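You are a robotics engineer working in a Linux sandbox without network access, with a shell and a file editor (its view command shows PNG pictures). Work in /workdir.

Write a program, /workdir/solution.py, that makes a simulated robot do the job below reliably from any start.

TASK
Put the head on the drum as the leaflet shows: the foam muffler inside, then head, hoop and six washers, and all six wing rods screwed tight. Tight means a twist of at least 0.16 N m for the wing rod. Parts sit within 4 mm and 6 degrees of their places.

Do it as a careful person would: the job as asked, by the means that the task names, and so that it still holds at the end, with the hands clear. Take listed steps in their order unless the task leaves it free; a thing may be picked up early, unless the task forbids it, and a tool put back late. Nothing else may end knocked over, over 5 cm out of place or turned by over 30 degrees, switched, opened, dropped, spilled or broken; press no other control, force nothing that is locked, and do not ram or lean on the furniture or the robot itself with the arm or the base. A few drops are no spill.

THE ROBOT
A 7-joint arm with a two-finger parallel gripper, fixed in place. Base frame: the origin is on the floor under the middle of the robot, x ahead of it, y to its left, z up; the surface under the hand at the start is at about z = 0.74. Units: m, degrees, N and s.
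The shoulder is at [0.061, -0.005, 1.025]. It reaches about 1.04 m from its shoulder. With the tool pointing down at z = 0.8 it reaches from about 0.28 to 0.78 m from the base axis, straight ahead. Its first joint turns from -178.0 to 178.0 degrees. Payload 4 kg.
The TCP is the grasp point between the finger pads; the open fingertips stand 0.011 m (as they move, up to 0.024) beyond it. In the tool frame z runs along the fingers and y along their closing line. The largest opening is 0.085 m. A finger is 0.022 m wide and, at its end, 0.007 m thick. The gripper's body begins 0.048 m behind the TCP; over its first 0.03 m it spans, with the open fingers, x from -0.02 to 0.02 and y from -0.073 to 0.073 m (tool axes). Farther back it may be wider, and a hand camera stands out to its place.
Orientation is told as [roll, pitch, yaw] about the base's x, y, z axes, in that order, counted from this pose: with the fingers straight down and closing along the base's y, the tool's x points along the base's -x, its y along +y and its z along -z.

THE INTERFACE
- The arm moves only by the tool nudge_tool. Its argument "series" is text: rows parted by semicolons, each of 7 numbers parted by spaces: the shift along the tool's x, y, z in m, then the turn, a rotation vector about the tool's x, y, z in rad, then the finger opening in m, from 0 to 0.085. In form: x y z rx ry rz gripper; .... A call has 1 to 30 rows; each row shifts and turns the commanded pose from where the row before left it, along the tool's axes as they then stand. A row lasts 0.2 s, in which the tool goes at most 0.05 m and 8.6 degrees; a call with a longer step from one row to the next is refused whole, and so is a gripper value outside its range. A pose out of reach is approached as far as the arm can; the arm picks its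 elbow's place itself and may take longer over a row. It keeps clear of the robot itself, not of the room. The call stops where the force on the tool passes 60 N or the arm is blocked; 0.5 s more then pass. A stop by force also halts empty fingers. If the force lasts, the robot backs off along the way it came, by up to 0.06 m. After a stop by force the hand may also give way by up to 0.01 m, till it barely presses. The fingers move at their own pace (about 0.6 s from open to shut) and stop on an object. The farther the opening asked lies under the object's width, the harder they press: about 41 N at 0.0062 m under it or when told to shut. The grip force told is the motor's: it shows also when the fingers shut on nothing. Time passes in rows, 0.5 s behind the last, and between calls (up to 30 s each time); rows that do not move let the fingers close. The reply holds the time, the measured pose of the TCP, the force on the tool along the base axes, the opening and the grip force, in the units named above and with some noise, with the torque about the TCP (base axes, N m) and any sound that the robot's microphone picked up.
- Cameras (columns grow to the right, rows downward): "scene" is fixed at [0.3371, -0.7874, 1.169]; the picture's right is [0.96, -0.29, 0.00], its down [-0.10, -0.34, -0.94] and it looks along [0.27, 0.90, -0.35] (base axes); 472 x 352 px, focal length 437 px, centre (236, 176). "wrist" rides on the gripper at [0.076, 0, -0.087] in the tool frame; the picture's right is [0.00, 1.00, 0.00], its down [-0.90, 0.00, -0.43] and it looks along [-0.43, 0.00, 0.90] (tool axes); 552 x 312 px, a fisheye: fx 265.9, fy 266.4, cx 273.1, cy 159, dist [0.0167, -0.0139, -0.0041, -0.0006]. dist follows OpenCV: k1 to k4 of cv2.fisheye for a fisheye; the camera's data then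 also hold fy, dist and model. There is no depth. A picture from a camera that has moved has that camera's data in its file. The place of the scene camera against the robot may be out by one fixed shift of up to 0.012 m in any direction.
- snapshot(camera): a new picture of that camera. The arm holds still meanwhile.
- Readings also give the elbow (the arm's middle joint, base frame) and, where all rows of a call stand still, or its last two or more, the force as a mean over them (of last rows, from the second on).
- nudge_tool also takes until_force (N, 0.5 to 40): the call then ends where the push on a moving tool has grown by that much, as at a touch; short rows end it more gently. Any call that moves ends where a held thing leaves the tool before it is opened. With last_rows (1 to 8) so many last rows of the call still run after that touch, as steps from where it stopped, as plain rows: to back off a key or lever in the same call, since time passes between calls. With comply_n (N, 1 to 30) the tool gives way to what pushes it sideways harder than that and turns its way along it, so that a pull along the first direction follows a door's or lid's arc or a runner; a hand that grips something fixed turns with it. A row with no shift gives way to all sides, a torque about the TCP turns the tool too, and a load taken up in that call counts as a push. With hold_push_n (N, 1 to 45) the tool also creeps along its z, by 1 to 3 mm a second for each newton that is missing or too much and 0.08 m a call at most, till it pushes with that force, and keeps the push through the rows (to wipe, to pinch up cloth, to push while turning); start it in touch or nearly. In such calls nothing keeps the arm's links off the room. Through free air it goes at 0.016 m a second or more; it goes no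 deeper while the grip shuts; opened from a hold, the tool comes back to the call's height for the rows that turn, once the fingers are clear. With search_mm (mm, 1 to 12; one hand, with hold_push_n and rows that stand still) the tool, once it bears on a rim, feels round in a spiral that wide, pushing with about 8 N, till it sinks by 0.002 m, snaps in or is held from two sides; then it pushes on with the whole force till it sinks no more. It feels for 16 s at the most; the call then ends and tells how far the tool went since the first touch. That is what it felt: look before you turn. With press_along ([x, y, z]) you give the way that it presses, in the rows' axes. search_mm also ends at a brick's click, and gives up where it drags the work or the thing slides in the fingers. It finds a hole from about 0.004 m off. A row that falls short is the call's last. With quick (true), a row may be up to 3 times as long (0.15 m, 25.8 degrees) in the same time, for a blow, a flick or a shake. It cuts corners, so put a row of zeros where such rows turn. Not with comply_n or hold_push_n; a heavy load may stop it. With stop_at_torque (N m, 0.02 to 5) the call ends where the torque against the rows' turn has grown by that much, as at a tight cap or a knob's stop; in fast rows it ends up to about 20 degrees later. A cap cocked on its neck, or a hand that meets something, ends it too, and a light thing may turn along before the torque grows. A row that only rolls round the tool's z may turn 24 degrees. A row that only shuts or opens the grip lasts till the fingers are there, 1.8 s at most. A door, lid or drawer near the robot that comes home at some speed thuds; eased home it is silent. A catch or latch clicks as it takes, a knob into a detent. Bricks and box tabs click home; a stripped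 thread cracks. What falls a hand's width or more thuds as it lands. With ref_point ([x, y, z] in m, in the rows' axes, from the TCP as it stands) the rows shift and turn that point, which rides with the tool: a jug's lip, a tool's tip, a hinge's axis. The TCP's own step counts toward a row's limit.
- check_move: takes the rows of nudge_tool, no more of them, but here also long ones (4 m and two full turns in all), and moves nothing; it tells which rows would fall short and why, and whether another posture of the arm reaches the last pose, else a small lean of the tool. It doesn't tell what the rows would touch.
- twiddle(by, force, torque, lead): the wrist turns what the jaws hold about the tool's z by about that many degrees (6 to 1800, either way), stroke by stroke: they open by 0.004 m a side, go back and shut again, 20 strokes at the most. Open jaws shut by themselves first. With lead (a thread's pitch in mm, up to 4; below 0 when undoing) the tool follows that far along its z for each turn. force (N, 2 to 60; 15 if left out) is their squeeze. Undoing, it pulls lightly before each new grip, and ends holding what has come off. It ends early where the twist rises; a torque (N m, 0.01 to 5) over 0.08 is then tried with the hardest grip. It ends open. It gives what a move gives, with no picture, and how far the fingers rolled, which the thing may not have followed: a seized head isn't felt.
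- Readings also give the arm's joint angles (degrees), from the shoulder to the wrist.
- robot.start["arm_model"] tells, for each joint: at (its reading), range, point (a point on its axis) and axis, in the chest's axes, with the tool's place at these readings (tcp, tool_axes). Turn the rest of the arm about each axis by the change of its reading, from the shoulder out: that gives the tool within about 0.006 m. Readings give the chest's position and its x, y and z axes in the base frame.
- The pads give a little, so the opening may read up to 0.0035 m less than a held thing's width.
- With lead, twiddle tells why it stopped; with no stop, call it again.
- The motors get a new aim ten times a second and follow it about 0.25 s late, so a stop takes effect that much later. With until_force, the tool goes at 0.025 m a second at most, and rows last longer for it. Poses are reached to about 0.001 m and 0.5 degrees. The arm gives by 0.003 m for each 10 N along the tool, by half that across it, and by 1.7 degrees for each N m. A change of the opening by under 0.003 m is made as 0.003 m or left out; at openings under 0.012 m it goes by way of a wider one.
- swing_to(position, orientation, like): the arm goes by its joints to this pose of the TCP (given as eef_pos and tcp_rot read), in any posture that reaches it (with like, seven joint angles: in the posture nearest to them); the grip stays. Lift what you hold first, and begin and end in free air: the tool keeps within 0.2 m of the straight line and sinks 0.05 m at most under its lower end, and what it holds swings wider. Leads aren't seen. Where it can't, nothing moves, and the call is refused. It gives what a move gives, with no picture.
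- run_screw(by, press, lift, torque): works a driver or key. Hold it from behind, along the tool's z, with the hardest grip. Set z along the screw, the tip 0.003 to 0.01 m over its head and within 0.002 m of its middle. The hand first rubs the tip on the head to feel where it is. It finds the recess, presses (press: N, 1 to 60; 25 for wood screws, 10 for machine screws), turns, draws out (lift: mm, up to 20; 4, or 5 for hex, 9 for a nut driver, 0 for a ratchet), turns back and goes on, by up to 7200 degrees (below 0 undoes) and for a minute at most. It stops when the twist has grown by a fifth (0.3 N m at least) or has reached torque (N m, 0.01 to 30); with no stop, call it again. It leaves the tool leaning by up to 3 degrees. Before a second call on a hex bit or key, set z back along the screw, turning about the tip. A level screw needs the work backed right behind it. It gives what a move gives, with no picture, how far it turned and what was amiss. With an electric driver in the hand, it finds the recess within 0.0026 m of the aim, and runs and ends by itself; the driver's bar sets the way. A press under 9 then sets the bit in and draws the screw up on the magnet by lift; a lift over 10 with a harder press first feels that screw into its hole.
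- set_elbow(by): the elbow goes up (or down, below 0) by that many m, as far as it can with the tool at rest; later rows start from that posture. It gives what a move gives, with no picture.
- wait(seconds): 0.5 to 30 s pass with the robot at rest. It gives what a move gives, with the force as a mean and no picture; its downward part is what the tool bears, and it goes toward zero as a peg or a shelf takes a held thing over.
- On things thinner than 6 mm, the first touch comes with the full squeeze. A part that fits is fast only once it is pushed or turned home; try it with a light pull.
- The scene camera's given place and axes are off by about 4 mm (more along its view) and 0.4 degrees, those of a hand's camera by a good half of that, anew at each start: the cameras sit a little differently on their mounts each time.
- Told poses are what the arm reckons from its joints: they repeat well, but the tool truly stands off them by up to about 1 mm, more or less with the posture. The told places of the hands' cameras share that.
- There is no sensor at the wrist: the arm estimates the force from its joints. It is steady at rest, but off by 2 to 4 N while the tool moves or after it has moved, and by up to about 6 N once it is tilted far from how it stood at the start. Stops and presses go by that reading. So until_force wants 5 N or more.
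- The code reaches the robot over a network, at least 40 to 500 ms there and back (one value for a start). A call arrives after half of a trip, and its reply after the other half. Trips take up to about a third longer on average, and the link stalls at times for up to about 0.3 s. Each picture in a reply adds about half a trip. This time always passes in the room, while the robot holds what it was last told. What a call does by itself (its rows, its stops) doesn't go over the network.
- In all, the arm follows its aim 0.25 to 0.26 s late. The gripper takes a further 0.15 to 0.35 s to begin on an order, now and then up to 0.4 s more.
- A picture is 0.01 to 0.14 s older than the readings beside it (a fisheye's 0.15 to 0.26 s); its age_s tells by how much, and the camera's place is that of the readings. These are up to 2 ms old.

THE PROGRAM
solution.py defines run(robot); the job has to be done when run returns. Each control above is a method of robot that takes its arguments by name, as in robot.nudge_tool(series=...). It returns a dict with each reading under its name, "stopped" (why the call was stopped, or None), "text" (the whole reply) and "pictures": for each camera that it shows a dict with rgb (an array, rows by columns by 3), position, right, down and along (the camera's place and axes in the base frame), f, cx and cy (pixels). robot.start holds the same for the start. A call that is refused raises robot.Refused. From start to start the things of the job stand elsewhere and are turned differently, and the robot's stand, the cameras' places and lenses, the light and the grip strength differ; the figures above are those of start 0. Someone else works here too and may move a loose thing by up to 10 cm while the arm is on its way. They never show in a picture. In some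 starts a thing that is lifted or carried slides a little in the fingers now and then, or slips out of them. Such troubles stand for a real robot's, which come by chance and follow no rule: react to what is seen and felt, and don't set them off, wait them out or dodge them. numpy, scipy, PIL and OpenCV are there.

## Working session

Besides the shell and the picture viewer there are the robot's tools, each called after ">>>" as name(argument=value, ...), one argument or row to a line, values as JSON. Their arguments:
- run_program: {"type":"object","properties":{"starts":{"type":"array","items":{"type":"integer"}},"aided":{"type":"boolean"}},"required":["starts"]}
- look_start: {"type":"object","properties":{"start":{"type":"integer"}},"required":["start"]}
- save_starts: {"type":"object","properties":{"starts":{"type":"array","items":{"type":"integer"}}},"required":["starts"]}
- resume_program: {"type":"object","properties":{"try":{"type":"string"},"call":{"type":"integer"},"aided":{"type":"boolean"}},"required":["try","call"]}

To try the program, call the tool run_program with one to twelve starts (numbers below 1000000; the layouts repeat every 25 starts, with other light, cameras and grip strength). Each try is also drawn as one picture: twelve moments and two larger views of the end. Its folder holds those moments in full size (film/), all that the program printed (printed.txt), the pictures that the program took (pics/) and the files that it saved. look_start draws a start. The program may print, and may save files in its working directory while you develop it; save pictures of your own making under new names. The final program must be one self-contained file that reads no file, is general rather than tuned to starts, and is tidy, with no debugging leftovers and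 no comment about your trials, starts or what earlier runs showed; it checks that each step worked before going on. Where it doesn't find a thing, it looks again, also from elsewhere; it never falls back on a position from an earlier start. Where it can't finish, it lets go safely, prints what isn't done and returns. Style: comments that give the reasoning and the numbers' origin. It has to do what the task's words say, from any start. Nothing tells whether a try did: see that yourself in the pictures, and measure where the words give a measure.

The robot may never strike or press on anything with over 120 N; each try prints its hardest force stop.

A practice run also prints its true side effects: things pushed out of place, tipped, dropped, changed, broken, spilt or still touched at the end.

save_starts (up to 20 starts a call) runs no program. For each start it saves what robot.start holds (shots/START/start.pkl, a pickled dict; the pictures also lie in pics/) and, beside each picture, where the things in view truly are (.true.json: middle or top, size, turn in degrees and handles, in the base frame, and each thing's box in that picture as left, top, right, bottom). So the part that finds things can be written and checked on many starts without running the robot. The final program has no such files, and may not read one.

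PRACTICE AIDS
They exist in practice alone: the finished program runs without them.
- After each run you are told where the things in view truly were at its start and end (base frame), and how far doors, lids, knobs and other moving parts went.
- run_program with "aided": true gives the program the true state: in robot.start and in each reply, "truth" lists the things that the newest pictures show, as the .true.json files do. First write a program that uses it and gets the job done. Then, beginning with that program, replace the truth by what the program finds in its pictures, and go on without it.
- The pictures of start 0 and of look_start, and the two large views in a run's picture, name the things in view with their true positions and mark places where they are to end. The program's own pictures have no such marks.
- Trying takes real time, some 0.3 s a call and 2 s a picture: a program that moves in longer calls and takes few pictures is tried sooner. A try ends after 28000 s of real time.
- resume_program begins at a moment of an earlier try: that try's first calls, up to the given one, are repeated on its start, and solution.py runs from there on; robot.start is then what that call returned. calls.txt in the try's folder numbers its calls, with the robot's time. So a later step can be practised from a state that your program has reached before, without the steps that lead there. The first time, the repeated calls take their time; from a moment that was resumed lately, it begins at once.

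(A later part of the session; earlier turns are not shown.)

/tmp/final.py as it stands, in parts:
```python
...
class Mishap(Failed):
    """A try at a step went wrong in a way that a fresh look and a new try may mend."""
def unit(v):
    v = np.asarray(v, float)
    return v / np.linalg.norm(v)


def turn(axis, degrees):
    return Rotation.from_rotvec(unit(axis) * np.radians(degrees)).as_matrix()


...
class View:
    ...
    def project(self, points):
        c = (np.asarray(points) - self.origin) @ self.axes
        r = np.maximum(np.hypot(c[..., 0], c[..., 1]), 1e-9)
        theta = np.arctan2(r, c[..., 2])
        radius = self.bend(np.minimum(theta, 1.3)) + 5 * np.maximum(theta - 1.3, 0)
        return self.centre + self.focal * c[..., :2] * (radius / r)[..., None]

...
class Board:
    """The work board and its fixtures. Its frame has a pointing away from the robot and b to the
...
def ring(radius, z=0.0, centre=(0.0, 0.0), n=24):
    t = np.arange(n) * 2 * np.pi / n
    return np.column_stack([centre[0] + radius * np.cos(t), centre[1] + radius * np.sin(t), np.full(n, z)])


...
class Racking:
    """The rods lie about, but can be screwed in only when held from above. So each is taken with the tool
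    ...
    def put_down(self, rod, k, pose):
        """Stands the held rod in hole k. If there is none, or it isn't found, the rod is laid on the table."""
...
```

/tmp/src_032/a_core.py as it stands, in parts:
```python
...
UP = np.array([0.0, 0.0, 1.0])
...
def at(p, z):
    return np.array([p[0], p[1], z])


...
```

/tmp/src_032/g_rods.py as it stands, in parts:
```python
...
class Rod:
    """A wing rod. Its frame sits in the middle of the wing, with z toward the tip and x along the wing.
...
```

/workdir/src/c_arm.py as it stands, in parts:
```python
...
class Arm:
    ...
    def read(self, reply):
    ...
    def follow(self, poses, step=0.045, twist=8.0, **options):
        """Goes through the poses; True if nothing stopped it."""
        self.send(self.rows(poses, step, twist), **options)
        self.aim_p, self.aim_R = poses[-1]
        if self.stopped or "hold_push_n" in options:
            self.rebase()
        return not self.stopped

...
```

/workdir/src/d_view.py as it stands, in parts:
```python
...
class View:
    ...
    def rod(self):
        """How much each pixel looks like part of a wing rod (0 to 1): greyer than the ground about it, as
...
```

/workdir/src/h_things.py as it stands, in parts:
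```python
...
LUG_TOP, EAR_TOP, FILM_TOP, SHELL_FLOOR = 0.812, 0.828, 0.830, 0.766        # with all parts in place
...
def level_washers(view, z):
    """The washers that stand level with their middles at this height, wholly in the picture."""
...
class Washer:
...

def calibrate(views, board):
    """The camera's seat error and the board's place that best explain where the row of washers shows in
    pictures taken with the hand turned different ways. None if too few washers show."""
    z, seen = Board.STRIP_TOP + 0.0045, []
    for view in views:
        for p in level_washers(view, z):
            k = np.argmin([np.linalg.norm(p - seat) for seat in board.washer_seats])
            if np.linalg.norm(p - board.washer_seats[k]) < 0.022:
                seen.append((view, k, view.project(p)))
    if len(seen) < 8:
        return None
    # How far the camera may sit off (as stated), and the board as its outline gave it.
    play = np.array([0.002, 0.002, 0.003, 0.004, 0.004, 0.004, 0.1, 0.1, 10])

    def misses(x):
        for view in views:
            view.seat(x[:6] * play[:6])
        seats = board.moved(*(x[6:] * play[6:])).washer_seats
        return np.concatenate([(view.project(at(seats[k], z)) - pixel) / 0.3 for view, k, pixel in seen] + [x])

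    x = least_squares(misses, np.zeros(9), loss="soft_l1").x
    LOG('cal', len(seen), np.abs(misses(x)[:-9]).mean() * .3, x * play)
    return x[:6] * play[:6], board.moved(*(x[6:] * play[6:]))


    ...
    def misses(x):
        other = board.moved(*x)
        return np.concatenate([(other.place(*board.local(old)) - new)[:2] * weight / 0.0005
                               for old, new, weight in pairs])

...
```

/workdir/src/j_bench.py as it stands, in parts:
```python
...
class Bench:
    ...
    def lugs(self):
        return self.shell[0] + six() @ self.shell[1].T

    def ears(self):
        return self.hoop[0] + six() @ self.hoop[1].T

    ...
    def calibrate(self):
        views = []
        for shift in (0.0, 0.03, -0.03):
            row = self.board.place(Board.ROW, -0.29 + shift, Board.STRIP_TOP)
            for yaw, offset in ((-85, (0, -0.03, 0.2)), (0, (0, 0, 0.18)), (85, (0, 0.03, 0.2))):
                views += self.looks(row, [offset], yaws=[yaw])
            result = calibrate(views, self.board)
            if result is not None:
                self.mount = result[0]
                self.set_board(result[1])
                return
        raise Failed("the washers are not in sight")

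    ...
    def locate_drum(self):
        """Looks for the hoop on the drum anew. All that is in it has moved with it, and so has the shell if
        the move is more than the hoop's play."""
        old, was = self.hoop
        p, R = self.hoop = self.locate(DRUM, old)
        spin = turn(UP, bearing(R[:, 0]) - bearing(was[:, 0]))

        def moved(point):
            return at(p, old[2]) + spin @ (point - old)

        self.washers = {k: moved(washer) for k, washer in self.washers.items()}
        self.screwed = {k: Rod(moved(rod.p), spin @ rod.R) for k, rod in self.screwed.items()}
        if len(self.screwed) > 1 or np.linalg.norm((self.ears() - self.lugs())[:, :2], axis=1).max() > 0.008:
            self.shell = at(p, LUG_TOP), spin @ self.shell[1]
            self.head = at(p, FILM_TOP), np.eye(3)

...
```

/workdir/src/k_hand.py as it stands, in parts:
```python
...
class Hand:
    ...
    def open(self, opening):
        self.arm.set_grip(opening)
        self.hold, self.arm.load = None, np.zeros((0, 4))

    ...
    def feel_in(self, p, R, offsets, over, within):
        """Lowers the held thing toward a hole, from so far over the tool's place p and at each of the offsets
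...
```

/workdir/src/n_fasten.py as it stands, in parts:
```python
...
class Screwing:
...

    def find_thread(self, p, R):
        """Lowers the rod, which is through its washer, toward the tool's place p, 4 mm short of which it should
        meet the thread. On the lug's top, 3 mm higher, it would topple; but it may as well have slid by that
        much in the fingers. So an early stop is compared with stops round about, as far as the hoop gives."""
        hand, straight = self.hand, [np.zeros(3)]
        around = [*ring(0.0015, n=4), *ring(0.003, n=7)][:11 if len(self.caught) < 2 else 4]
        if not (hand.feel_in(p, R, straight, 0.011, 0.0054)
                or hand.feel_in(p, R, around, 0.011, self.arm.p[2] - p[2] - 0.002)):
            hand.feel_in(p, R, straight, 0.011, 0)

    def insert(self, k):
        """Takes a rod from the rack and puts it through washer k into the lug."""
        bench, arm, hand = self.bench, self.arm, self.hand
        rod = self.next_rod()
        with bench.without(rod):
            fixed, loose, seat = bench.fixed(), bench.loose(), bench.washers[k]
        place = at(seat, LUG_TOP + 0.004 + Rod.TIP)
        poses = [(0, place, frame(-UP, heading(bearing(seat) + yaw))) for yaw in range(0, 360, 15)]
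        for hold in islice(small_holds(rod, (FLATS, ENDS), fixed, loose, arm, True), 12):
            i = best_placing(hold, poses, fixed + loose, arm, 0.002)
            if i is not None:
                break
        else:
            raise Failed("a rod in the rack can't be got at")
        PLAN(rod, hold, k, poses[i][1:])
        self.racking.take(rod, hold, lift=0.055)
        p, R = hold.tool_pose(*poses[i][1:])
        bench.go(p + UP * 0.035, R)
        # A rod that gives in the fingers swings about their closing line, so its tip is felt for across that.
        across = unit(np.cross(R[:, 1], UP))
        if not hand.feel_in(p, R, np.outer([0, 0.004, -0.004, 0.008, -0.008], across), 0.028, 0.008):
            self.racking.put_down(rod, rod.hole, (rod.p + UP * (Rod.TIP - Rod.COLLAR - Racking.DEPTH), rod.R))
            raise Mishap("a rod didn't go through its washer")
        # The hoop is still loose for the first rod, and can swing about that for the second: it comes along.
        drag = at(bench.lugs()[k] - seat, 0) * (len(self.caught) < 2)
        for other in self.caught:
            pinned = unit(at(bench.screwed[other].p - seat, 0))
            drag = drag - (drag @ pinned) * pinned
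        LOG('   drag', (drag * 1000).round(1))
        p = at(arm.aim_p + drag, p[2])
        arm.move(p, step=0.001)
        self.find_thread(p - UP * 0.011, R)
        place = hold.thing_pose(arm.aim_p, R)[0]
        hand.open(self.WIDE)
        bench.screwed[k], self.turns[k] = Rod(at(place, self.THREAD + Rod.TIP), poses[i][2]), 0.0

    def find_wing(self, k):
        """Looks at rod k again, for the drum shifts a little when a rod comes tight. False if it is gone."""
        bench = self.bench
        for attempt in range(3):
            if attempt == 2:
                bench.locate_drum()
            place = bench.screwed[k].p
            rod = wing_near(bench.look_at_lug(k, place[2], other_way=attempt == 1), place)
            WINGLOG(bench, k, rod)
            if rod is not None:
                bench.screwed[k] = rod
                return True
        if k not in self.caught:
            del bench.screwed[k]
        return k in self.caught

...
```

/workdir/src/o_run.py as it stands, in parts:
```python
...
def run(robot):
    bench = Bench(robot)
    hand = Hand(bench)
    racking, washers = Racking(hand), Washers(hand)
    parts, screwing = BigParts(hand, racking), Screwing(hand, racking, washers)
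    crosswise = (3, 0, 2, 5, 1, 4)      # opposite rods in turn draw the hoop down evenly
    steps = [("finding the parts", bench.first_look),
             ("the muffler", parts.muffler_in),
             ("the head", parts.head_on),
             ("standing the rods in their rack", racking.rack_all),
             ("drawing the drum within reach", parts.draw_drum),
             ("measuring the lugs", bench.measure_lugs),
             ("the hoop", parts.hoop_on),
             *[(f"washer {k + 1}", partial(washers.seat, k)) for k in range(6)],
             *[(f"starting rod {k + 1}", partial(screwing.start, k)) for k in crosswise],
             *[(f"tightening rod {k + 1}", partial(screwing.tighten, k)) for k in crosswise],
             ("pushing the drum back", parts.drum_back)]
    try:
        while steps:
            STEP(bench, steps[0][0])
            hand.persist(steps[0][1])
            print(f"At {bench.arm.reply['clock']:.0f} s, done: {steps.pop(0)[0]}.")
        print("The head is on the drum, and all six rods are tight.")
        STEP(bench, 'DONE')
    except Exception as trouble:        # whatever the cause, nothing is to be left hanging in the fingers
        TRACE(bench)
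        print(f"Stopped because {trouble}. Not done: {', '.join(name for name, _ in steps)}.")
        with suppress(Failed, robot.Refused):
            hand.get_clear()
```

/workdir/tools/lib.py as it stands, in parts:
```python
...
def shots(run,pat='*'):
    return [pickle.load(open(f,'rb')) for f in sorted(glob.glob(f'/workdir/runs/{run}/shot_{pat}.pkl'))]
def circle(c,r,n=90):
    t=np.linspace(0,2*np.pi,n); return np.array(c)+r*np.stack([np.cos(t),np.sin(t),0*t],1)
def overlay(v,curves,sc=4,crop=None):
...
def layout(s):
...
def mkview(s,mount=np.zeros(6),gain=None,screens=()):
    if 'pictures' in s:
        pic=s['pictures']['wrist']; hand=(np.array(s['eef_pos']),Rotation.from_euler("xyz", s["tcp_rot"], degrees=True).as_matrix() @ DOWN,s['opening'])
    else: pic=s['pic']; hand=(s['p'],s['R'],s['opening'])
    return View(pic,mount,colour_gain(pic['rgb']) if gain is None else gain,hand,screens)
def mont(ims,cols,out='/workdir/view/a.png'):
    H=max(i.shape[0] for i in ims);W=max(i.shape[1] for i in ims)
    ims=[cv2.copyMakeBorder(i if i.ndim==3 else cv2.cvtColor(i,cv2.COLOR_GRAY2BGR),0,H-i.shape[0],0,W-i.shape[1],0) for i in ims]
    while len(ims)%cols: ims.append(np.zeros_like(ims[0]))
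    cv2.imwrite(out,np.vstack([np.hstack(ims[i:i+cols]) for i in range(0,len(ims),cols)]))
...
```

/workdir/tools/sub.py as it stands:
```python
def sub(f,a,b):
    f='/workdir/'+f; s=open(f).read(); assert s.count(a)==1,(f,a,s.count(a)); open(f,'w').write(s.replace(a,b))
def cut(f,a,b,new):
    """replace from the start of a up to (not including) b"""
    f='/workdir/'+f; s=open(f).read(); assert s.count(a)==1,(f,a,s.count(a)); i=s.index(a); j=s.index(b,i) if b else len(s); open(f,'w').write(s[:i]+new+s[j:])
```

```bash
cd /workdir && awk '/===== drawing/{f=1} /===== starting rod 1/{f=0} f{print}' runs/041_start342/log.txt | grep -vE "^ +(rows|SWING|down floor|shut|lifted|washer tilt|washer shot|probe \[0. 0. 0.\] short 0.00[012])" | sed -E 's/ q \[.*//; s/ +/ /g; s/\| p .*\] F/F/' | cut -c1-170 | head -90
```

```text
===== drawing the drum within reach t 1370.6 cpu 125
 round 0.72 0.70 [ 0.6936 -0.0352 0.812 ] tilt 0.4
 located shell shot 218 [0.0352 0.0001 0.812 ] true-model [-0.5 0.2 0. ] tilt 0/0.0 yaw -0.0 | free 0.72 [ 0.1 -0.1 -0.2] tilt 0.3
draw need 0.06
 drawn F [ 8.5 -0.7 1.4] op 0.016 41.1
 round 0.74 0.72 [ 0.6249 -0.0329 0.8121] tilt 0.2
 located shell shot 220 [-0.0335 0.0024 0.812 ] true-model [-0.9 -0.2 0. ] tilt 0/0.0 yaw 0.2 | free 0.73 [ 0.1 -0. 0.2] tilt 0.2
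draw need 0.0
===== measuring the lugs t 1408.0 cpu 126
 lugs shot 222 0.90 0.89 near [-0.6 -0.5 0. ] far [-0.3 -0.6 0. ] dist 242.3 ('true-model', array([-0.4, 0.4]), 0.2)
===== the hoop t 1417.1 cpu 127
 round 0.84 0.87 [ 0.6833 -0.3304 0.7692] tilt 0.3
 located hoop shot 224 [ 0.0252 -0.2951 0.768 ] true-model [-0.3 0.3 0. ] tilt 0/0.0 yaw -0.1 | free 0.86 [-0.1 -0. 1.2] tilt 0.3
hoop miss 303.5
PLAN hoop 0.007 False
 in hand shot 225 hoop true-model [ 0.1 0.5 -1.5] tilt 2/1.6 yaw -0.8
 hoop down F [-0.9 1.1 -1.8] op 0.0072 40.8
 round 0.67 0.74 [ 0.6249 -0.0333 0.829 ] tilt 0.4
 located hoop shot 227 [-0.0334 0.0021 0.828 ] true-model [-0.9 0.1 0. ] tilt 0/0.0 yaw 0.5 | free 0.75 [ 0. -0.2 1. ] tilt 0.4
hoop miss 1.1
===== washer 1 t 1463.0 cpu 128
 ear 0 shot 228 bare 0.72 true ear-model [-1.1 1.2] False
 probe [0. 0. 0.] short 0.0037 F [-1.1 0.2 5.6] op 0.0156 13.4
 probe [1.2 0. 0. ] short 0.0036 F [ 0. -0.9 3.8] op 0.0156 13.0
 probe [0.4 1.1 0. ] short 0.0032 F [-1.2 0. 3.3] op 0.0156 12.7
 probe [-1. 0.7 0. ] short 0.0007 F [-0.3 -0.1 0.2] op 0.0156 13.2
 ear 0 shot 230 washer-ear [-0.1 0. ] 1.00 true ear-model [-0.8 1.1] ('true washer', array([ 0.2, 0.1, -1.5]), 0)
===== washer 2 t 1509.3 cpu 129
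 ear 1 shot 231 bare 0.71 true ear-model [-1.7 0.1] False
 ear 1 shot 233 washer-ear [ 0.4 -0.1] 1.00 true ear-model [ 0.6 -0.3] ('true washer', array([-0.7, 1. , -1.5]), 0)
===== washer 3 t 1545.3 cpu 130
 ear 2 shot 234 bare 0.63 true ear-model [ 1. -0.] False
 ear 2 shot 236 washer-ear [0.2 0.6] 1.00 true ear-model [0.8 0.1] ('true washer', array([ 0.5, 0.3, -1.5]), 0)
===== washer 4 t 1582.0 cpu 131
 ear 3 shot 237 bare 0.51 true ear-model [0.5 0.9] False
 probe [1.2 0. 0. ] short 0.0006 F [-1.1 -0.8 1.4] op 0.016 15.3
 ear 3 shot 239 washer-ear [ 0.3 -0.1] 1.00 true ear-model [-0.2 1.4] ('true washer', array([-0.3, 0.2, -1.5]), 0)
===== washer 5 t 1618.7 cpu 132
 ear 4 shot 240 bare 0.65 true ear-model [-0.9 1.7] False
 probe [0. 0. 0.] short -0.0000 F [-1.7 0.5 2.4] op 0.016 16.1
 ear 4 shot 242 washer-ear [ 0.9 -1.7] 1.00 true ear-model [0. 1.3] ('true washer', array([-0.5, 1.1, -1.5]), 0)
===== washer 6 t 1655.0 cpu 132
 ear 5 shot 243 bare 0.79 true ear-model [0.8 1.5] False
 ear 5 shot 245 washer-ear [ 0.5 -0.1] 1.00 true ear-model [0.5 0.7] ('true washer', array([ 0. , -0.5, -1.5]), 0)
===== starting rod 4 t 1692.3 cpu 133
 ear 3 shot 246 washer-ear [ 0.5 -1. ] 1.00 true ear-model [-0.5 0.1] ('true washer', array([-0.5, 1.1, -1.5]), 0)
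hole 0 shot 247 t 1702.4 cpu 133
 rod [-143 169 790] hole 0 tilt 0 m 98 s 0.81 err [ 0.5 0.1 -0.5] tilt 0 yaw 1
PLAN w 0.007 lean 0 theta 0 cam 0.0 way [0. 0. 1.] inner [0. 0. 0.019] hole 3 heading 0 cpu 140
 probe [ 0. -0. 0.] short -0.0012 F [-1.2 0.3 0.7] op 0.0068 40.8
 drag [-1.1 0.2 0. ]
 probe [0. 0. 0.] short 0.0078 F [0. 0. 0.8] op 0.0068 40.6
 probe [1.5 0. 0. ] short 0.0082 F [-0.3 -0.6 -0.4] op 0.0068 40.6
 probe [0. 1.5 0. ] short 0.0083 F [-1.4 -0.6 -0.3] op 0.0072 40.3
 probe [-1.5 0. 0. ] short 0.0085 F [-0.7 -0.1 0.4] op 0.0068 40.4
 probe [-0. -1.5 0. ] short 0.0104 F [-1.1 1.3 -0.1] op 0.0068 40.0
 probe [3. 0. 0.] short 0.0103 F [-1.4 0.4 0.1] op 0.0072 41.2
 probe [1.9 2.3 0. ] short 0.0091 F [-1.6 -0.8 0.4] op 0.0072 40.8
 probe [-0.7 2.9 0. ] short 0.0093 F [-0.3 -1. 0.6] op 0.0068 40.3
 probe [-2.7 1.3 0. ] short 0.0112 F [0.3 0.9 0.8] op 0.0068 40.9
 probe [-2.7 -1.3 0. ] short 0.0114 F [ 0.7 0.7 -0.5] op 0.0068 40.4
 probe [-0.7 -2.9 0. ] short 0.0115 F [-1.2 0.8 -1.1] op 0.0068 40.7
 probe [ 1.9 -2.3 0. ] short 0.0022 F [-1.5 -0.9 3.8] op 0.0068 40.5
 turns 2.04 off [-1.7 -3. 1. ] F [-2.9 -4.8 -0.3] op 0.0072 40.8
 pull rise 2.1 force 0.2
 searched -84.4, 100.1, 61.7, 79.8, 37.1]
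elbow: [0.2959, -0.2741, 1.24]
joints allow a turn about the tool's z of: [320.0, -150.0]
the tool went since the first touch: [-0.0027, -0.0049, -0.0011]
chest position: [-0.0002, -0.0001, 1.0249]
chest axes: [[1.0, 0.0, 0.0001], [0.0, 1.0, 0.0], [-0.0001, 0.0, 1.0]] F [ 3.8 -0.5 7.6] op 0.0068 41.1
 wing share 0.68 merit 0.84 inside 0.41
 wing 3 shot 248 moved [ 0.4 -3.6] -2 ('true', array([-0.6, -1.6]), 0.835, 0) ('shell', [0.624, -0.031, 0.791], -92.0)
 turns 2.00 off [-0.7 0.3 0.7] F [-1.1 0.3 -1.2] op 0.0068 40.8
 pull rise 2.5 force 1.0
 searched 54.5, -78.3, 101.4, 57.1, 73.7, 39.2]
elbow: [0.282, -0.2569, 1.2738]
joints allow a turn about the tool's z of: [320.0, -150.0]
the tool went since the first touch: [-0.0051, 0.0026, -0.0007]
chest position: [-0.0001, -0.0001, 1.0249]
chest axes: [[1.0, 0.0, 0.0], [0.0, 1.0, 0.0], [0.0, 0.0, 1.0]] F [ 4.3 -2.7 8.1] op 0.0072 40.6
 wing share 0.59 merit 0.77 inside 0.43
 wing 3 shot 249 None ('true', array([ 1.9, -1.4]), 0.835, 0) ('shell', [0.624, -0.031, 0.791], -92.0)
 wing share 0.76 merit 0.94 inside 0.48
 wing 3 shot 250 moved [2.5 1. ] 1 ('true', array([-0.6, -2.4]), 0.835, 0) ('shell', [0.624, -0.031, 0.791], -92.0)
 turns 2.00 off [ 0.3 -0.2 1.6] F [ 0.2 0.8 -0.6] op 0.0068 40.9
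 pull rise 1.8 force 0.7
 searched -89.8, 99.5, 65.7, 85.5, 35.1]
elbow: [0.304, -0.2899, 1.2079]
joints allow a turn about the tool's z of: [320.0, -150.0]
```

```bash
cd /workdir && awk '/===== starting rod 4/{f=1} /searched/{f=0} f{print}' runs/041_start342/log.txt | grep -E "probe|turns|pull|shut|lifted|down floor" | sed -E 's/ +/ /g; s/STOP stopped in/S/' | cut -c1-230 | head -22; echo; head -30 runs/041_start336/log.txt | grep -v rows | cut -c1-170
```

```text
 down floor 0.0175 off [ 0.0005 0.0007 -0.0004] | p [0.516 0.1348 0.8336] err [ 0.5 0.7 -0.4] F [-1. -0.1 0.3] op 0.0152 0.2 q [ 2 39 -23 97 20 48 118] t 1721.2 
 shut | p [0.5161 0.1346 0.834 ] err [0.6 0.5 0. ] F [-1.1 -0.3 0.4] op 0.0068 40.5 q [ 2 39 -23 97 20 48 118] t 1722.7 
 lifted | p [0.5159 0.1336 0.889 ] err [ 0.4 -0.5 0. ] F [-0.7 -0.6 -2.1] op 0.0068 40.9 q [ 0 34 -26 94 17 56 120] t 1724.6 
 probe [ 0. -0. 0.] short -0.0012 | p [ 0.505 -0.0327 0.8918] err [ 0.5 0.4 -1.2] F [-1.2 0.3 0.7] op 0.0068 40.8 q [-13 29 -12 100 8 52 99] t 1734.3 
 probe [0. 0. 0.] short 0.0078 | p [ 0.5037 -0.0332 0.8898] err [0. 0. 0.] F [0. 0. 0.8] op 0.0068 40.6 q [-13 29 -12 100 8 52 99] t 1738.3 S row 6: the force on the tool changed by as much as was aske 
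 probe [1.5 0. 0. ] short 0.0082 | p [ 0.5037 -0.0328 0.8902] err [0. 0. 0.] F [-0.3 -0.6 -0.4] op 0.0068 40.6 q [-13 29 -12 100 7 51 98] t 1741.9 S row 5: the force on the tool changed by as much as was aske 
 probe [0. 1.5 0. ] short 0.0083 | p [ 0.5041 -0.0311 0.8903] err [0. 0. 0.] F [-1.4 -0.6 -0.3] op 0.0072 40.3 q [-12 29 -12 100 8 52 98] t 1745.5 S row 5: the force on the tool changed by as much as was aske 
 probe [-1.5 0. 0. ] short 0.0085 | p [ 0.5025 -0.0324 0.8905] err [0. 0. 0.] F [-0.7 -0.1 0.4] op 0.0068 40.4 q [-13 29 -13 100 7 52 99] t 1749.1 S row 6: the force on the tool changed by as much as was aske 
 probe [-0. -1.5 0. ] short 0.0104 | p [ 0.5032 -0.0339 0.8924] err [0. 0. 0.] F [-1.1 1.3 -0.1] op 0.0068 40.0 q [-13 29 -12 100 8 52 99] t 1752.5 S row 4: the force on the tool changed by as much as was aske 
 probe [3. 0. 0.] short 0.0103 | p [ 0.5066 -0.0331 0.8923] err [0. 0. 0.] F [-1.4 0.4 0.1] op 0.0072 41.2 q [-13 29 -12 99 8 52 98] t 1755.0 S row 5: the force on the tool changed by as much as was aske 
 probe [1.9 2.3 0. ] short 0.0091 | p [ 0.5045 -0.0312 0.8911] err [0. 0. 0.] F [-1.6 -0.8 0.4] op 0.0072 40.8 q [-13 29 -13 100 8 52 98] t 1757.3 S row 4: the force on the tool changed by as much as was aske 
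 probe [-0.7 2.9 0. ] short 0.0093 | p [ 0.5033 -0.0297 0.8913] err [0. 0. 0.] F [-0.3 -1. 0.6] op 0.0068 40.3 q [-13 29 -13 100 8 52 98] t 1760.8 S row 5: the force on the tool changed by as much as was aske 
 probe [-2.7 1.3 0. ] short 0.0112 | p [ 0.501 -0.0321 0.8932] err [0. 0. 0.] F [0.3 0.9 0.8] op 0.0068 40.9 q [-13 28 -13 100 8 52 98] t 1763.9 S row 4: the force on the tool changed by as much as was aske 
 probe [-2.7 -1.3 0. ] short 0.0114 | p [ 0.5007 -0.0335 0.8934] err [0. 0. 0.] F [ 0.7 0.7 -0.5] op 0.0068 40.4 q [-14 28 -13 100 8 52 99] t 1766.2 S row 4: the force on the tool changed by as much as was aske 
 probe [-0.7 -2.9 0. ] short 0.0115 | p [ 0.502 -0.0347 0.8935] err [0. 0. 0.] F [-1.2 0.8 -1.1] op 0.0068 40.7 q [-14 29 -13 100 8 52 100] t 1768.5 S row 3: the force on the tool changed by as much as was aske 
 probe [ 1.9 -2.3 0. ] short 0.0022 | p [ 0.5056 -0.0365 0.8842] err [ 0.4 -1.3 2.2] F [-1.5 -0.9 3.8] op 0.0068 40.5 q [-13 30 -12 100 9 51 98] t 1771.7 
 turns 2.04 off [-1.7 -3. 1. ] | p [ 0.5035 -0.0382 0.8844] err [-1.7 -3. 1. ] F [-2.9 -4.8 -0.3] op 0.0072 40.8 q [-12 30 -11 100 8 52 -98] t 1823.7 
 pull rise 2.1 force 0.2

===== finding the parts t 0.0 cpu 1
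cal 10 2.9857755126853416 [-0.0107 -0.0107  0.0061  0.0262 -0.0062  0.0038  0.0099 -0.0018 -0.1878]
aligned 9
hole 0 shot 19 t 97.5 cpu 6
hole 2 shot 20 t 100.2 cpu 6
survey shot 20 t 100.2 cpu 25
      rod [ -46 -173  759] hole None tilt 84 m 326 s 0.43 err [   0.9 -346.5   -1.6] tilt 96 yaw -75
      rod [-233  394  747] hole None tilt 96 m 179 s 0.30 err [ 7.7 21.9 -0.1] tilt 96 yaw -2
      rod [-217  494  747] hole None tilt 96 m 257 s 0.45 err [ 6.8 22.4 -0.1] tilt 96 yaw -1
      rod [ 19 146 766] hole None tilt 98 m 132 s 0.31 err [ 67.  -27.    4.6] tilt 96 yaw 76
      REJ [  -2 -150  761] hole None tilt 90 m 89 s 0.31 err [  45.4 -323.     0.1] tilt 96 yaw 66
      REJ [   1 -144  768] hole None tilt 68 m 116 s 0.33 err [  47.9 -317.     7.1] tilt 96 yaw 87
      REJ [-22 155 773] hole None tilt 114 m 77 s 0.47 err [ 26.9 -18.3  12.2] tilt 96 yaw -30
      REJ [ -24 -143  776] hole None tilt 126 m 104 s 0.36 err [  23.4 -316.3   15.1] tilt 96 yaw 6
      REJ [   1 -145  765] hole None tilt 93 m 100 s 0.37 err [  48.6 -318.8    3.7] tilt 96 yaw 65
      REJ [-16 154 769] hole None tilt 98 m 76 s 0.42 err [ 32.3 -19.6   7.8] tilt 96 yaw -12
      REJ [-156  268  793] hole None tilt 33 m 88 s 0.35 err [-7.8 24.9  3.2] tilt 0 yaw 8
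      REJ [ -80 -233  766] hole None tilt 88 m 81 s 0.39 err [ -33.1 -405.5    5.4] tilt 96 yaw -46
      REJ [ -56 -192  771] hole None tilt 97 m 59 s 0.40 err [  -8.5 -365.1    9.7] tilt 96 yaw -36
   muffler [0.66 0.17 0.18 0.19 0.16 0.17 0.21] [ 0.5812 -0.1649  0.7828] 1
===== the muffler t 100.2 cpu 26
   round 0.19 0.30 [ 0.7521 -0.1261  0.8264] tilt 16.6
   round 0.43 0.55 [ 0.7636 -0.0739  0.8111] tilt 3.6
   round 0.43 0.55 [ 0.7636 -0.0739  0.8111] tilt 3.6
   round 0.11 0.32 [ 0.753  -0.1189  0.8163] tilt 3.0
   round 0.76 0.83 [ 0.7621 -0.0745  0.8138] tilt 1.4
   round 0.62 0.77 [ 0.7622 -0.0741  0.8138] tilt 1.5
```

```bash
cd /workdir && cat > /tmp/c.py <<'E'
exec(open('/workdir/tools/lib.py').read())
S=shots('041_start336','00[1-8]')
ims=[]
for i,s in enumerate(S):
    v=mkview(s,gain=s['gain'])
    W=level_washers(v,Board.STRIP_TOP+.0045)
    print(i+1,s['board'] and np.round(s['board'],4),[tuple(p[:2].round(4)) for p in W])
    ims.append(overlay(v,[circle(p,.008) for p in W],sc=1))
mont(ims,3)
print(layout(11)[:2])
E
python3 /tmp/c.py | sed 's/np.float64//g'; grep -h "^cal" runs/0[34]*/log.txt | awk '{print $2, substr($3,1,5)}' | sort -k2 -n | tail -8
```

```text
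1 None [((0.5639), (-0.5081)), ((0.5641), (-0.4621)), ((0.5641), (-0.4158)), ((0.5644), (-0.3694)), ((0.5644), (-0.3227)), ((0.5642), (-0.2764))]
2 [ 0.7   -0.106  0.   ] [((0.5641), (-0.4974)), ((0.5644), (-0.4504)), ((0.5644), (-0.403)), ((0.5644), (-0.3556))]
3 [ 0.7   -0.106  0.   ] [((0.569), (-0.4504)), ((0.57), (-0.4028)), ((0.5691), (-0.3543)), ((0.5694), (-0.3074)), ((0.5697), (-0.2598))]
4 [ 0.7   -0.106  0.   ] [((0.5689), (-0.3043)), ((0.5682), (-0.3509)), ((0.5679), (-0.3993)), ((0.568), (-0.4465))]
5 [ 0.7   -0.106  0.   ] [((0.5642), (-0.4516)), ((0.5649), (-0.4047)), ((0.5646), (-0.3571)), ((0.5643), (-0.3097))]
6 [ 0.7   -0.106  0.   ] [((0.5698), (-0.356)), ((0.5687), (-0.3084)), ((0.5692), (-0.2612))]
7 [ 0.7   -0.106  0.   ] [((0.5681), (-0.3047)), ((0.5675), (-0.3534)), ((0.5674), (-0.4006))]
8 [ 0.7099 -0.1078 -0.1878] [((0.5736), (-0.2648))]
(array([ 0.708, -0.085,  0.   ]), 0)
16 0.168
12 0.169
13 0.169
15 0.181
14 0.185
16 0.237
10 0.239
10 2.985
```

View /workdir/view/a.png

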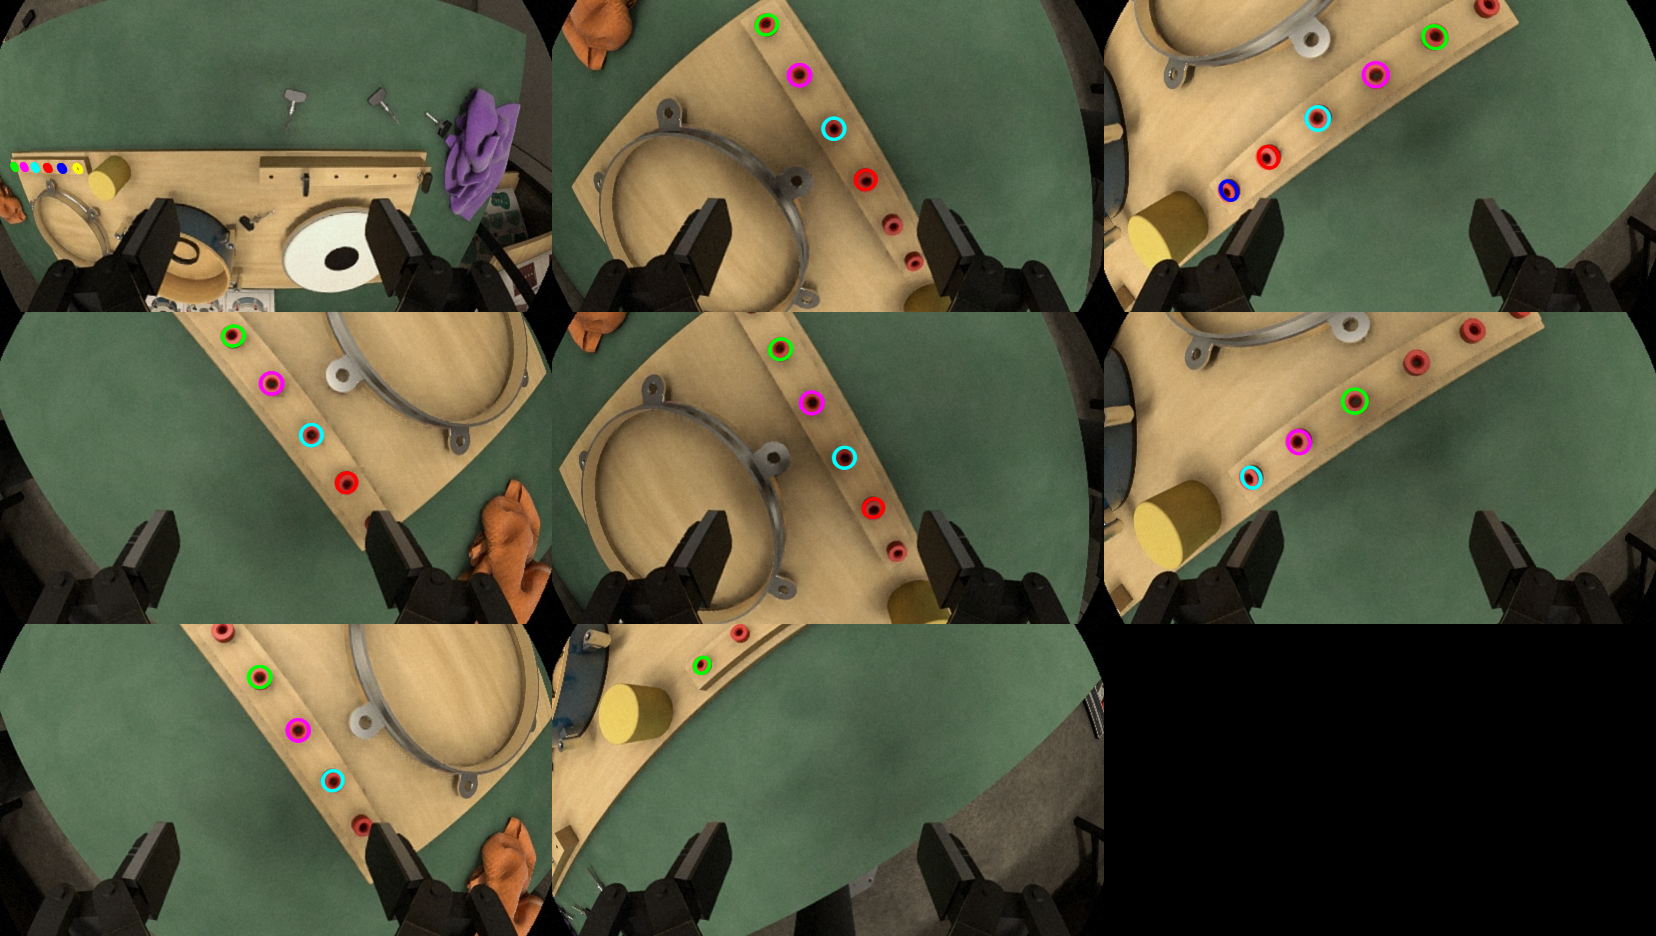

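```bash
cd /workdir && for d in runs/041_* runs/032_*; do awk -v n=$(basename $d) '/ drag \[/{f=1; printf "%s", (c++?" |":n); next} f&&/probe/{match($0,/short [-0-9.]+/); s=substr($0,RSTART+6,RLENGTH-6); match($0,/F \[[^]]*\]/); F=substr($0,RSTART+3,RLENGTH-4); k=split(F,a," "); if (++m<=4) printf " %.1f(%.0f)", s*1000,a[k]; else printf "."; next} {f=0;m=0} END{print ""}' $d/log.txt | cut -c1-200; done
```

```text
041_start325 | 3.9(4) | 4.0(2) | 3.6(4) | 3.5(2) | 3.6(8) | 3.5(1)
041_start327 | | | | 3.2(-0) | 4.1(2) | 3.3(1) | 7.4(-1) 7.7(0) 7.8(1) 7.9(1).. | 3.8(2) | 6.7(-0) 7.3(0) 6.9(1) 7.2(0)..

041_start339 | 3.2(-0) | 3.9(-0) | 3.6(-1) | 3.9(5) | 4.2(-1) | 3.7(-0)
041_start340 3.8(1) | 3.8(3) | 3.7(3) | 3.7(-0) | 3.3(8) | 6.7(1) 6.9(2) 7.0(1) 7.0(2)..
041_start341 | | | | | | | | 3.0(0) | 3.4(0) | 3.5(2) | 2.8(6) | 3.1(5) | 3.3(1)
041_start342 7.8(1) 8.2(-0) 8.3(-0) 8.5(0)........ | -0.1(0) | -1.5(1) | -1.4(1)
041_start343 3.5(1) | 3.2(0) | 3.1(-1) | 3.4(5) | 3.5(4) | 3.7(-0)
041_start344 3.3(2) | 3.6(-3) | 3.2(0) | 3.7(6) | 3.2(-1) | 4.6(1)
041_start345 3.0(3) | 3.9(1) | 4.0(2) | 3.8(2) | 3.8(3) | 2.5(1)
041_start346 3.3(1) | 3.3(4) | 8.1(-0) 8.3(1) 8.6(0) 8.5(1).. | 9.4(1) 9.3(-0) 9.5(0) 9.7(1).. | 3.7(-0) | 6.8(-0) 6.9(-1) 7.2(-1) 7.2(0)..
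041_start348 3.9(-1) | 3.8(-3) | 3.3(-2) | 3.8(-1) | 3.8(4) | 4.0(-3)
032_start251 | 3.8(1) | 3.1(1) | 3.7(2) | 3.3(2) | 3.5(2) | 6.6(-1) 6.5(3) 6.6(2) 6.5(4)..
032_start253 8.9(0) 9.8(-1) 8.7(1) 8.6(0)......... | 3.0(1) | 4.0(-0) | 3.6(0) | 3.2(6) | 2.8(1)
032_start254 3.1(0) | 3.9(1) | 4.1(-1) | 6.7(0) 7.0(1) 7.2(-1) 7.1(-2).. | 4.5(0) | 3.4(0)

032_start256 3.0(0) | 3.7(6) | 3.3(1) | 3.7(0) | 4.2(-4) | 3.8(0)
032_start257 4.3(4) | 3.8(1) | 3.6(2) | 6.5(2) 6.3(3) 6.3(4) 6.0(-0).. | 3.6(3) | 3.9(2)
032_start258 3.5(2) | 3.2(2) | 3.6(1) | 3.8(2) | 3.8(3) | 3.5(0)
032_start259 | 3.6(1) | 3.4(1) | 3.1(1) | 4.1(2) | 3.4(0) | 3.2(1)
032_start260 3.1(2) | 3.6(3) | 4.7(2) | 3.4(1) | 3.8(8) | 3.8(2)
032_start262 3.5(1) | 4.4(1) | 4.2(2) | 3.7(5) | 5.9(2) 4.1(7) 4.3(2) 4.4(5).. | 5.5(1) 6.6(1) 5.6(1) 6.6(1)..

032_start272 3.6(2) | 3.4(4) | 4.0(3) | 3.2(4) | 3.9(2) | 3.7(0)
```

```bash
cd /workdir && cat > /tmp/c.py <<'E'
exec(open('/workdir/tools/lib.py').read())
ims=[]
for n in (246,247,248,250):
    s=shots('041_start342','%03d'%n)[0]
    v=mkview(s,s['mount'],s['gain'])
    ims.append(overlay(v,[],sc=3,crop=(273,75,180,150)))
    print(n,[(t['name'][:6],t['centre'],t.get('tilt'),t.get('yaw')) for t in s['truth'] if 'shell' in t['name'] or 'hoop' in t['name'] or np.linalg.norm((np.array(t['centre'])-[.503,-.035,.83]))<.03])
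mont(ims,2)
E
python3 /tmp/c.py; grep -n "" runs/041_start342/calls.txt | awk -F'[ :]+' '1' | grep -E " 17(3[0-9]|4[0-6])\.[0-9]" | cut -c1-220 | head -12
```

```text
246 [('drum h', [0.625, -0.033, 0.829], 0, -30.0), ('sleeve', [0.504, -0.032, 0.831], 0, -56.0), ('drum s', [0.624, -0.033, 0.791], 0, -90.0)]
247 [('drum h', [0.625, -0.033, 0.829], 0, -30.0), ('sleeve', [0.504, -0.032, 0.831], 0, -56.0)]
248 [('drum h', [0.623, -0.032, 0.829], 0, -24.0), ('sleeve', [0.502, -0.045, 0.831], 0, 116.0), ('wing r', [0.502, -0.045, 0.835], 0, 86.0), ('drum s', [0.624, -0.031, 0.791], 0, -92.0)]
250 [('drum h', [0.621, -0.031, 0.829], 0, -24.0), ('sleeve', [0.5, -0.042, 0.831], 0, 153.0), ('wing r', [0.499, -0.042, 0.835], 0, 85.0), ('drum s', [0.624, -0.031, 0.791], 0, -92.0)]
1203:1203 1734.3 s nudge_tool
1204:1204 1735.3 s nudge_tool
1205:1205 1736.3 s nudge_tool
1206:1206 1738.3 s nudge_tool
1207:1207 1739.2 s nudge_tool
1208:1208 1740.1 s nudge_tool
1209:1209 1741.9 s nudge_tool
1210:1210 1742.8 s nudge_tool
1211:1211 1743.8 s nudge_tool
1212:1212 1745.5 s nudge_tool
1213:1213 1746.3 s nudge_tool
```

View /workdir/view/a.png

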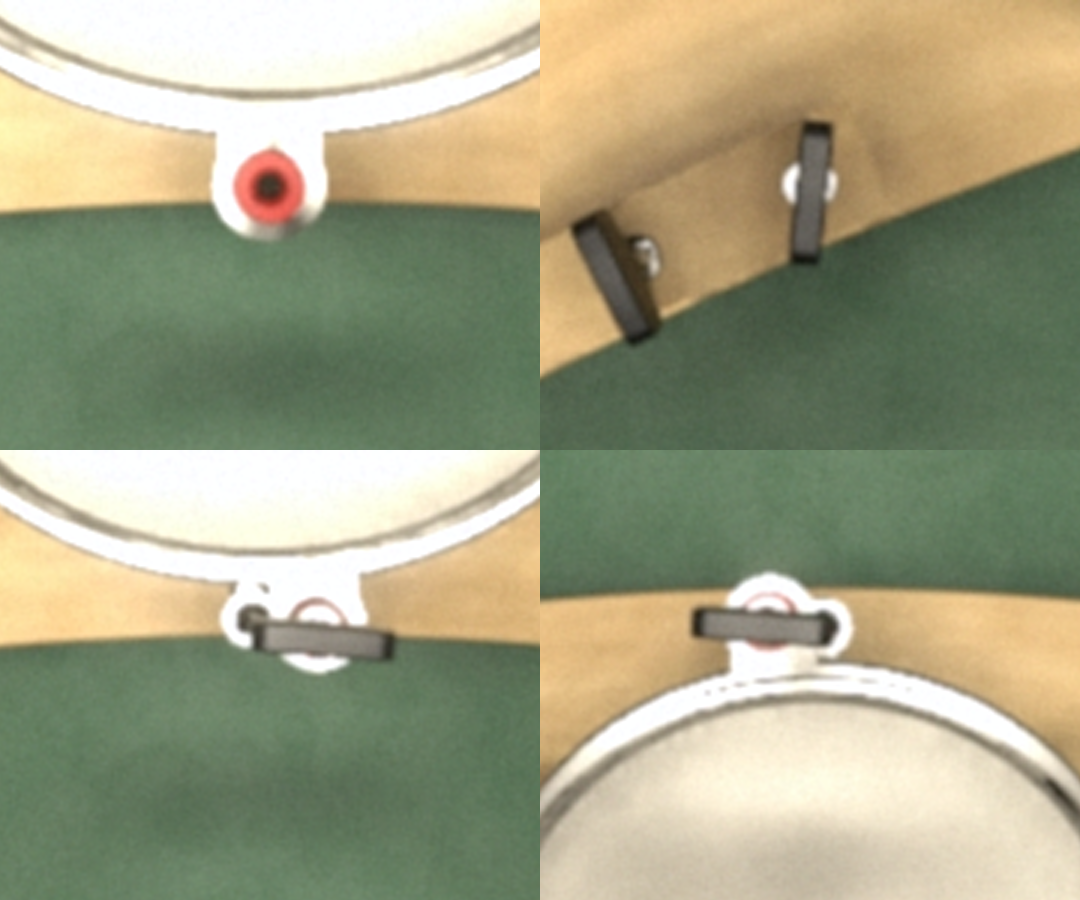

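```bash
cd /workdir && cat > /tmp/e.py <<'E'
exec(open('/workdir/tools/sub.py').read())
cut('src/h_things.py',"def calibrate(views, board):","    # How far the camera may sit off",
'''def calibrate(views, board, fewest):
    """The camera's seat error and the board's place that best explain where the row of washers shows in
    pictures taken with the hand turned different ways. None if fewer washers show, or they fit badly."""
    z = Board.STRIP_TOP + 0.0045
    found = [(view, p) for view in views for p in level_washers(view, z)]
    if len(found) < 8:
        return None

    def seated(board):
        return cKDTree(np.array(board.washer_seats)[:, :2]).query([p[:2] for _, p in found])

    # The board's outline may be out by half the washers' pitch, so the row is first slid onto them.
    slides = [board.axes[:2, :2] @ (a, b) / 1000 for a in range(-24, 25, 3) for b in range(-45, 46, 3)]
    slide = min(slides, key=lambda d: np.minimum(seated(board.moved(*d, 0))[0], 0.012).sum() + 0.2 * np.hypot(*d))
    board = board.moved(*slide, 0)
    seen = [(view, k, view.project(p)) for (view, p), off, k in zip(found, *seated(board)) if off < 0.016]
    if len(seen) < 8 or len({k for _, k, _ in seen}) < fewest:
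        return None
''')
sub('src/h_things.py',"""    return x[:6] * play[:6], board.moved(*(x[6:] * play[6:]))
""","""    if np.median(np.abs(misses(x)[:-9])) > 2:
        return None
    return x[:6] * play[:6], board.moved(*(x[6:] * play[6:]))
""")
sub('src/j_bench.py',"""        for shift in (0.0, 0.03, -0.03):
""","""        for shift, fewest in ((0.0, 6), (0.05, 6), (-0.05, 4)):       # only the whole row leaves no doubt which is which
""")
sub('src/j_bench.py',"result = calibrate(views, self.board)","result = calibrate(views, self.board, fewest)")
sub('src/j_bench.py',"""        if len(self.screwed) > 1 or np.linalg.norm((self.ears() - self.lugs())[:, :2], axis=1).max() > 0.008:
""","""        play = (0.008, 0.004, 0)[min(len(self.screwed), 2)]
        if np.linalg.norm((self.ears() - self.lugs())[:, :2], axis=1).max() > play:
""")
cut('src/n_fasten.py',"    def find_thread(self, p, R):","    def insert(self, k):",
'''    def find_thread(self, p, R, outward):
        """Lowers the rod, which is through its washer, toward the tool's place p, 4 mm short of which it should
        meet the thread. On the lug's top, 3 mm higher, it would topple; but it may as well have slid by that
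        much in the fingers. So an early stop is compared with stops round about, as far as the hoop gives, and
        the lowest is taken. If nothing is met, the hoop is turned in search of the lug; False if that fails."""
        offsets, stops = [np.zeros(3), *ring(0.0015, n=4)], []
        if len(self.caught) < 2:
            offsets += [*ring(0.003, n=7)]
        if not self.caught:
            offsets += [side * np.cross(UP, outward) * d for side in (1, -1) for d in np.arange(0.006, 0.016, 0.003)]
        over = 0.014
        for offset in offsets:
            self.hand.feel_in(p, R, [offset], over, 0)
            height = self.arm.p[2] - p[2]
            if height > 0.0015:
                stops.append((height, offset))
                low, high = min(height for height, _ in stops), max(height for height, _ in stops)
                over = max(over, high + 0.005)
                if low < 0.0054 or high - low > 0.002:
                    break
        if stops:
            best = min(stops, key=lambda stop: stop[0] + 0.4 * np.linalg.norm(stop[1] - stops[0][1]))[1]
            if best is not offset:
                self.hand.feel_in(p, R, [best], over, 0)
        return bool(stops)

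''')
sub('src/n_fasten.py',"place = at(seat, LUG_TOP + 0.004 + Rod.TIP)","place = at(seat, LUG_TOP + 0.007 + Rod.TIP)")
sub('src/n_fasten.py',"""        if not hand.feel_in(p, R, np.outer([0, 0.004, -0.004, 0.008, -0.008], across), 0.028, 0.008):
            self.racking.put_down(rod, rod.hole, (rod.p + UP * (Rod.TIP - Rod.COLLAR - Racking.DEPTH), rod.R))
            raise Mishap("a rod didn't go through its washer")
""","""        if not hand.feel_in(p, R, np.outer([0, 0.004, -0.004, 0.008, -0.008], across), 0.028, 0.005):
            self.give_up(rod, "a rod didn't go through its washer")
""")
sub('src/n_fasten.py',"""        self.find_thread(p - UP * 0.011, R)
""","""        if not self.find_thread(p - UP * 0.014, R, unit(at(seat - bench.hoop[0], 0))):
            arm.follow([(p, R), (p + UP * 0.035, R)], step=0.005)
            self.give_up(rod, "a rod didn't meet its lug")
""")
sub('src/n_fasten.py',"""    def find_wing(self, k):""","""    def give_up(self, rod, why):
        \"\"\"Stands the held rod in the rack again, and ends this try.\"\"\"
        self.racking.put_down(rod, rod.hole, (rod.p + UP * (Rod.TIP - Rod.COLLAR - Racking.DEPTH), rod.R))
        raise Mishap(why)

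    def find_wing(self, k):""")
sub('src/o_run.py',"""            print(f"At {bench.arm.reply['clock']:.0f} s, done: {steps.pop(0)[0]}.")
""","""            steps.pop(0)
""")
E
python3 /tmp/e.py; cat > /tmp/c.py <<'E'
exec(open('/workdir/tools/lib.py').read())
import os
LOG=lambda *a:None
for d in sorted(glob.glob('/workdir/runs/041_*')+glob.glob('/workdir/runs/040_*')+glob.glob('/workdir/runs/032_*')):
    run=os.path.basename(d); S=shots(run,'00[1-8]'); S=[s for s in S if s['board'] and not s['mount'].any()][:3]
    b0=Board(*S[0]['board']); o,yaw,_=layout(int(run[-3:]))
    V=[mkview(s,gain=s['gain']) for s in S]
    r=calibrate(V,b0,6)
    print(run,'outline',((b0.origin-o)@turn(UP,yaw)*1000).round()[:2],b0.yaw-yaw,r and (((r[1].origin-o)*1000).round(1)[:2],round(r[1].yaw-yaw,2),(r[0]*1000).round(1)))
E
python3 /tmp/c.py | sed 's/array//g; s/np.float64//g'
```

```text
032_start251 outline [-6. -1.] 0.0 (([-1.4, -0.5]), (0.16), ([-0.5, -1.7,  0.9, -3.9,  0.8, -2.1]))
032_start253 outline [-6. -7.] 0.0 (([ 0.4, -0.1]), (-0.04), ([ 0.4,  0. , -0.9, -0.6,  1.3, -3. ]))
032_start254 outline [ 0. -5.] 0.0 (([ 1.4, -0.4]), (-0.13), ([ 0.8, -1.3,  1.9,  0.3,  1.9,  1. ]))
032_start255 outline [-12.   7.] -1.0 (([-2.8,  0.7]), (0.35), ([ 1.3,  2. ,  2. ,  1.1,  0.3, -6.2]))
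032_start256 outline [ 2. 12.] 1.0 (([-0. , -0.2]), (0.14), ([-1.2, -0.5,  6.4, -0.4,  2.2, -0. ]))
032_start257 outline [-6. -3.] 0.0 (([-2.1,  0.5]), (0.21), ([-1.9, -0.5, -1.7,  0.6,  3.7, -3.8]))
032_start258 outline [-2. -1.] 0.0 None
032_start259 outline [-6. -1.] 0.0 (([-1. , -0.7]), (0.09), ([ 2.5,  0.2, -1.4,  0.2, -1. ,  2.8]))
032_start260 outline [ 0. -5.] 0.0 (([0.1, 0.2]), (-0.06), ([ 2.5, -2.6,  2.3,  0.4,  4.4, -4.2]))
032_start262 outline [-6.  5.] 0.0 None
032_start263 outline [-6. -1.] 0.0 (([-0.8, -0.3]), (-0.01), ([ 1.9, -0.4, -1.7,  1.6,  0.7, -0.5]))
032_start272 outline [-12.  -9.] 0.0 (([-0.2, -1.3]), (-0.1), ([ 0.8, -1.2,  1.2, -4.7, -0.3, -1. ]))
040_start276 outline [-6. -1.] 0.0 (([-0. , -0.2]), (-0.2), ([-1.4, -0.3, -0.9, -3.7,  0.9,  0.8]))
040_start277 outline [-6. -3.] 0.0 (([-0.6,  1.1]), (0.16), ([ 1.9,  0.9,  3.3, -4. ,  1.4, -1.7]))
040_start278 outline [-12.  -1.] 0.0 (([-0.5, -0.2]), (-0.06), ([ 0.3, -0.1, -3.6,  0.7, -1.1, -2. ]))
040_start279 outline [ 0. -5.] 0.0 None
040_start283 outline [-2. -1.] 0.0 None
040_start288 outline [-12.  -7.] 0.0 (([-1.,  0.]), (0.08), ([ 2.2,  1.2,  0.5,  0.5,  1.4, -2.7]))
040_start290 outline [-6. -1.] 0.0 (([-1.3,  0.1]), (0.32), ([ 0.2, -0. ,  0.3, -0.9,  0.3, -4. ]))
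040_start299 outline [-2. 11.] 0.0 (([-0.8,  0.9]), (0.2), ([-3.3, -0.3, -2.2,  1.3, -3.9, -3.4]))
040_start305 outline [-8. -6.] 1.0 (([-1.1, -0.8]), (0.44), ([  1.8,  -0.6,   1.4,   2.8,  -0.4, -10. ]))
040_start306 outline [-6. -5.] 1.0 (([-0.6,  0.1]), (0.19), ([-0.8,  0.9,  3. , -0.6, -0.3, -3.3]))
041_start325 outline [-8. -3.] 0.0 (([-0.9, -0.9]), (0.06), ([ 0.6,  0.1,  1.1, -0.3,  2.6, -1.7]))
041_start327 outline [0. 3.] 0.0 (([ 0.7, -0.3]), (-0.06), ([-0.3, -0.4, -1.5,  2.3,  1. , -0.7]))
041_start336 outline [ -8. -21.] 0.0 (([ 0.8, -1.2]), (-0.23), ([ 0.6,  0.2, 10.4, -5.3, -1.1,  1.8]))
041_start339 outline [0. 1.] 0.0 None
041_start340 outline [-6. -1.] 0.0 (([-0.9,  1. ]), (0.25), ([-0.9, -0.5,  3.4, -0.4, -3.4,  1.7]))
041_start341 outline [-8. -3.] 0.0 (([0.2, 0.6]), (-0.09), ([ 0.8, -0.2,  0.1,  1.8,  0.5, -1.6]))
041_start342 outline [-6. -5.] 0.0 None
041_start343 outline [-6.  3.] 0.0 (([-0.2, -0.7]), (0.0), ([-0.1, -1.1, -0.5, -2.1,  0. , -0.3]))
041_start344 outline [-14.  -3.] 0.0 (([ 0.7, -0.8]), (-0.27), ([ 0.7, -1.8,  4.8, -2.6,  1.1,  3.9]))
041_start345 outline [-8.  5.] 0.0 (([-1.1,  0.6]), (0.15), ([-0.9,  1.1,  4.7, -1.4, -2.9, -2.5]))
041_start346 outline [-6. -1.] 0.0 (([-1.6,  0.4]), (0.2), ([-2.3,  1.5,  2. ,  0.7, -2. , -5.7]))
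041_start348 outline [-6.  5.] 0.0 (([-2. ,  1.4]), (0.23), ([-0.5, -0. ,  0.5, -1. , -3.1, -2.4]))
```

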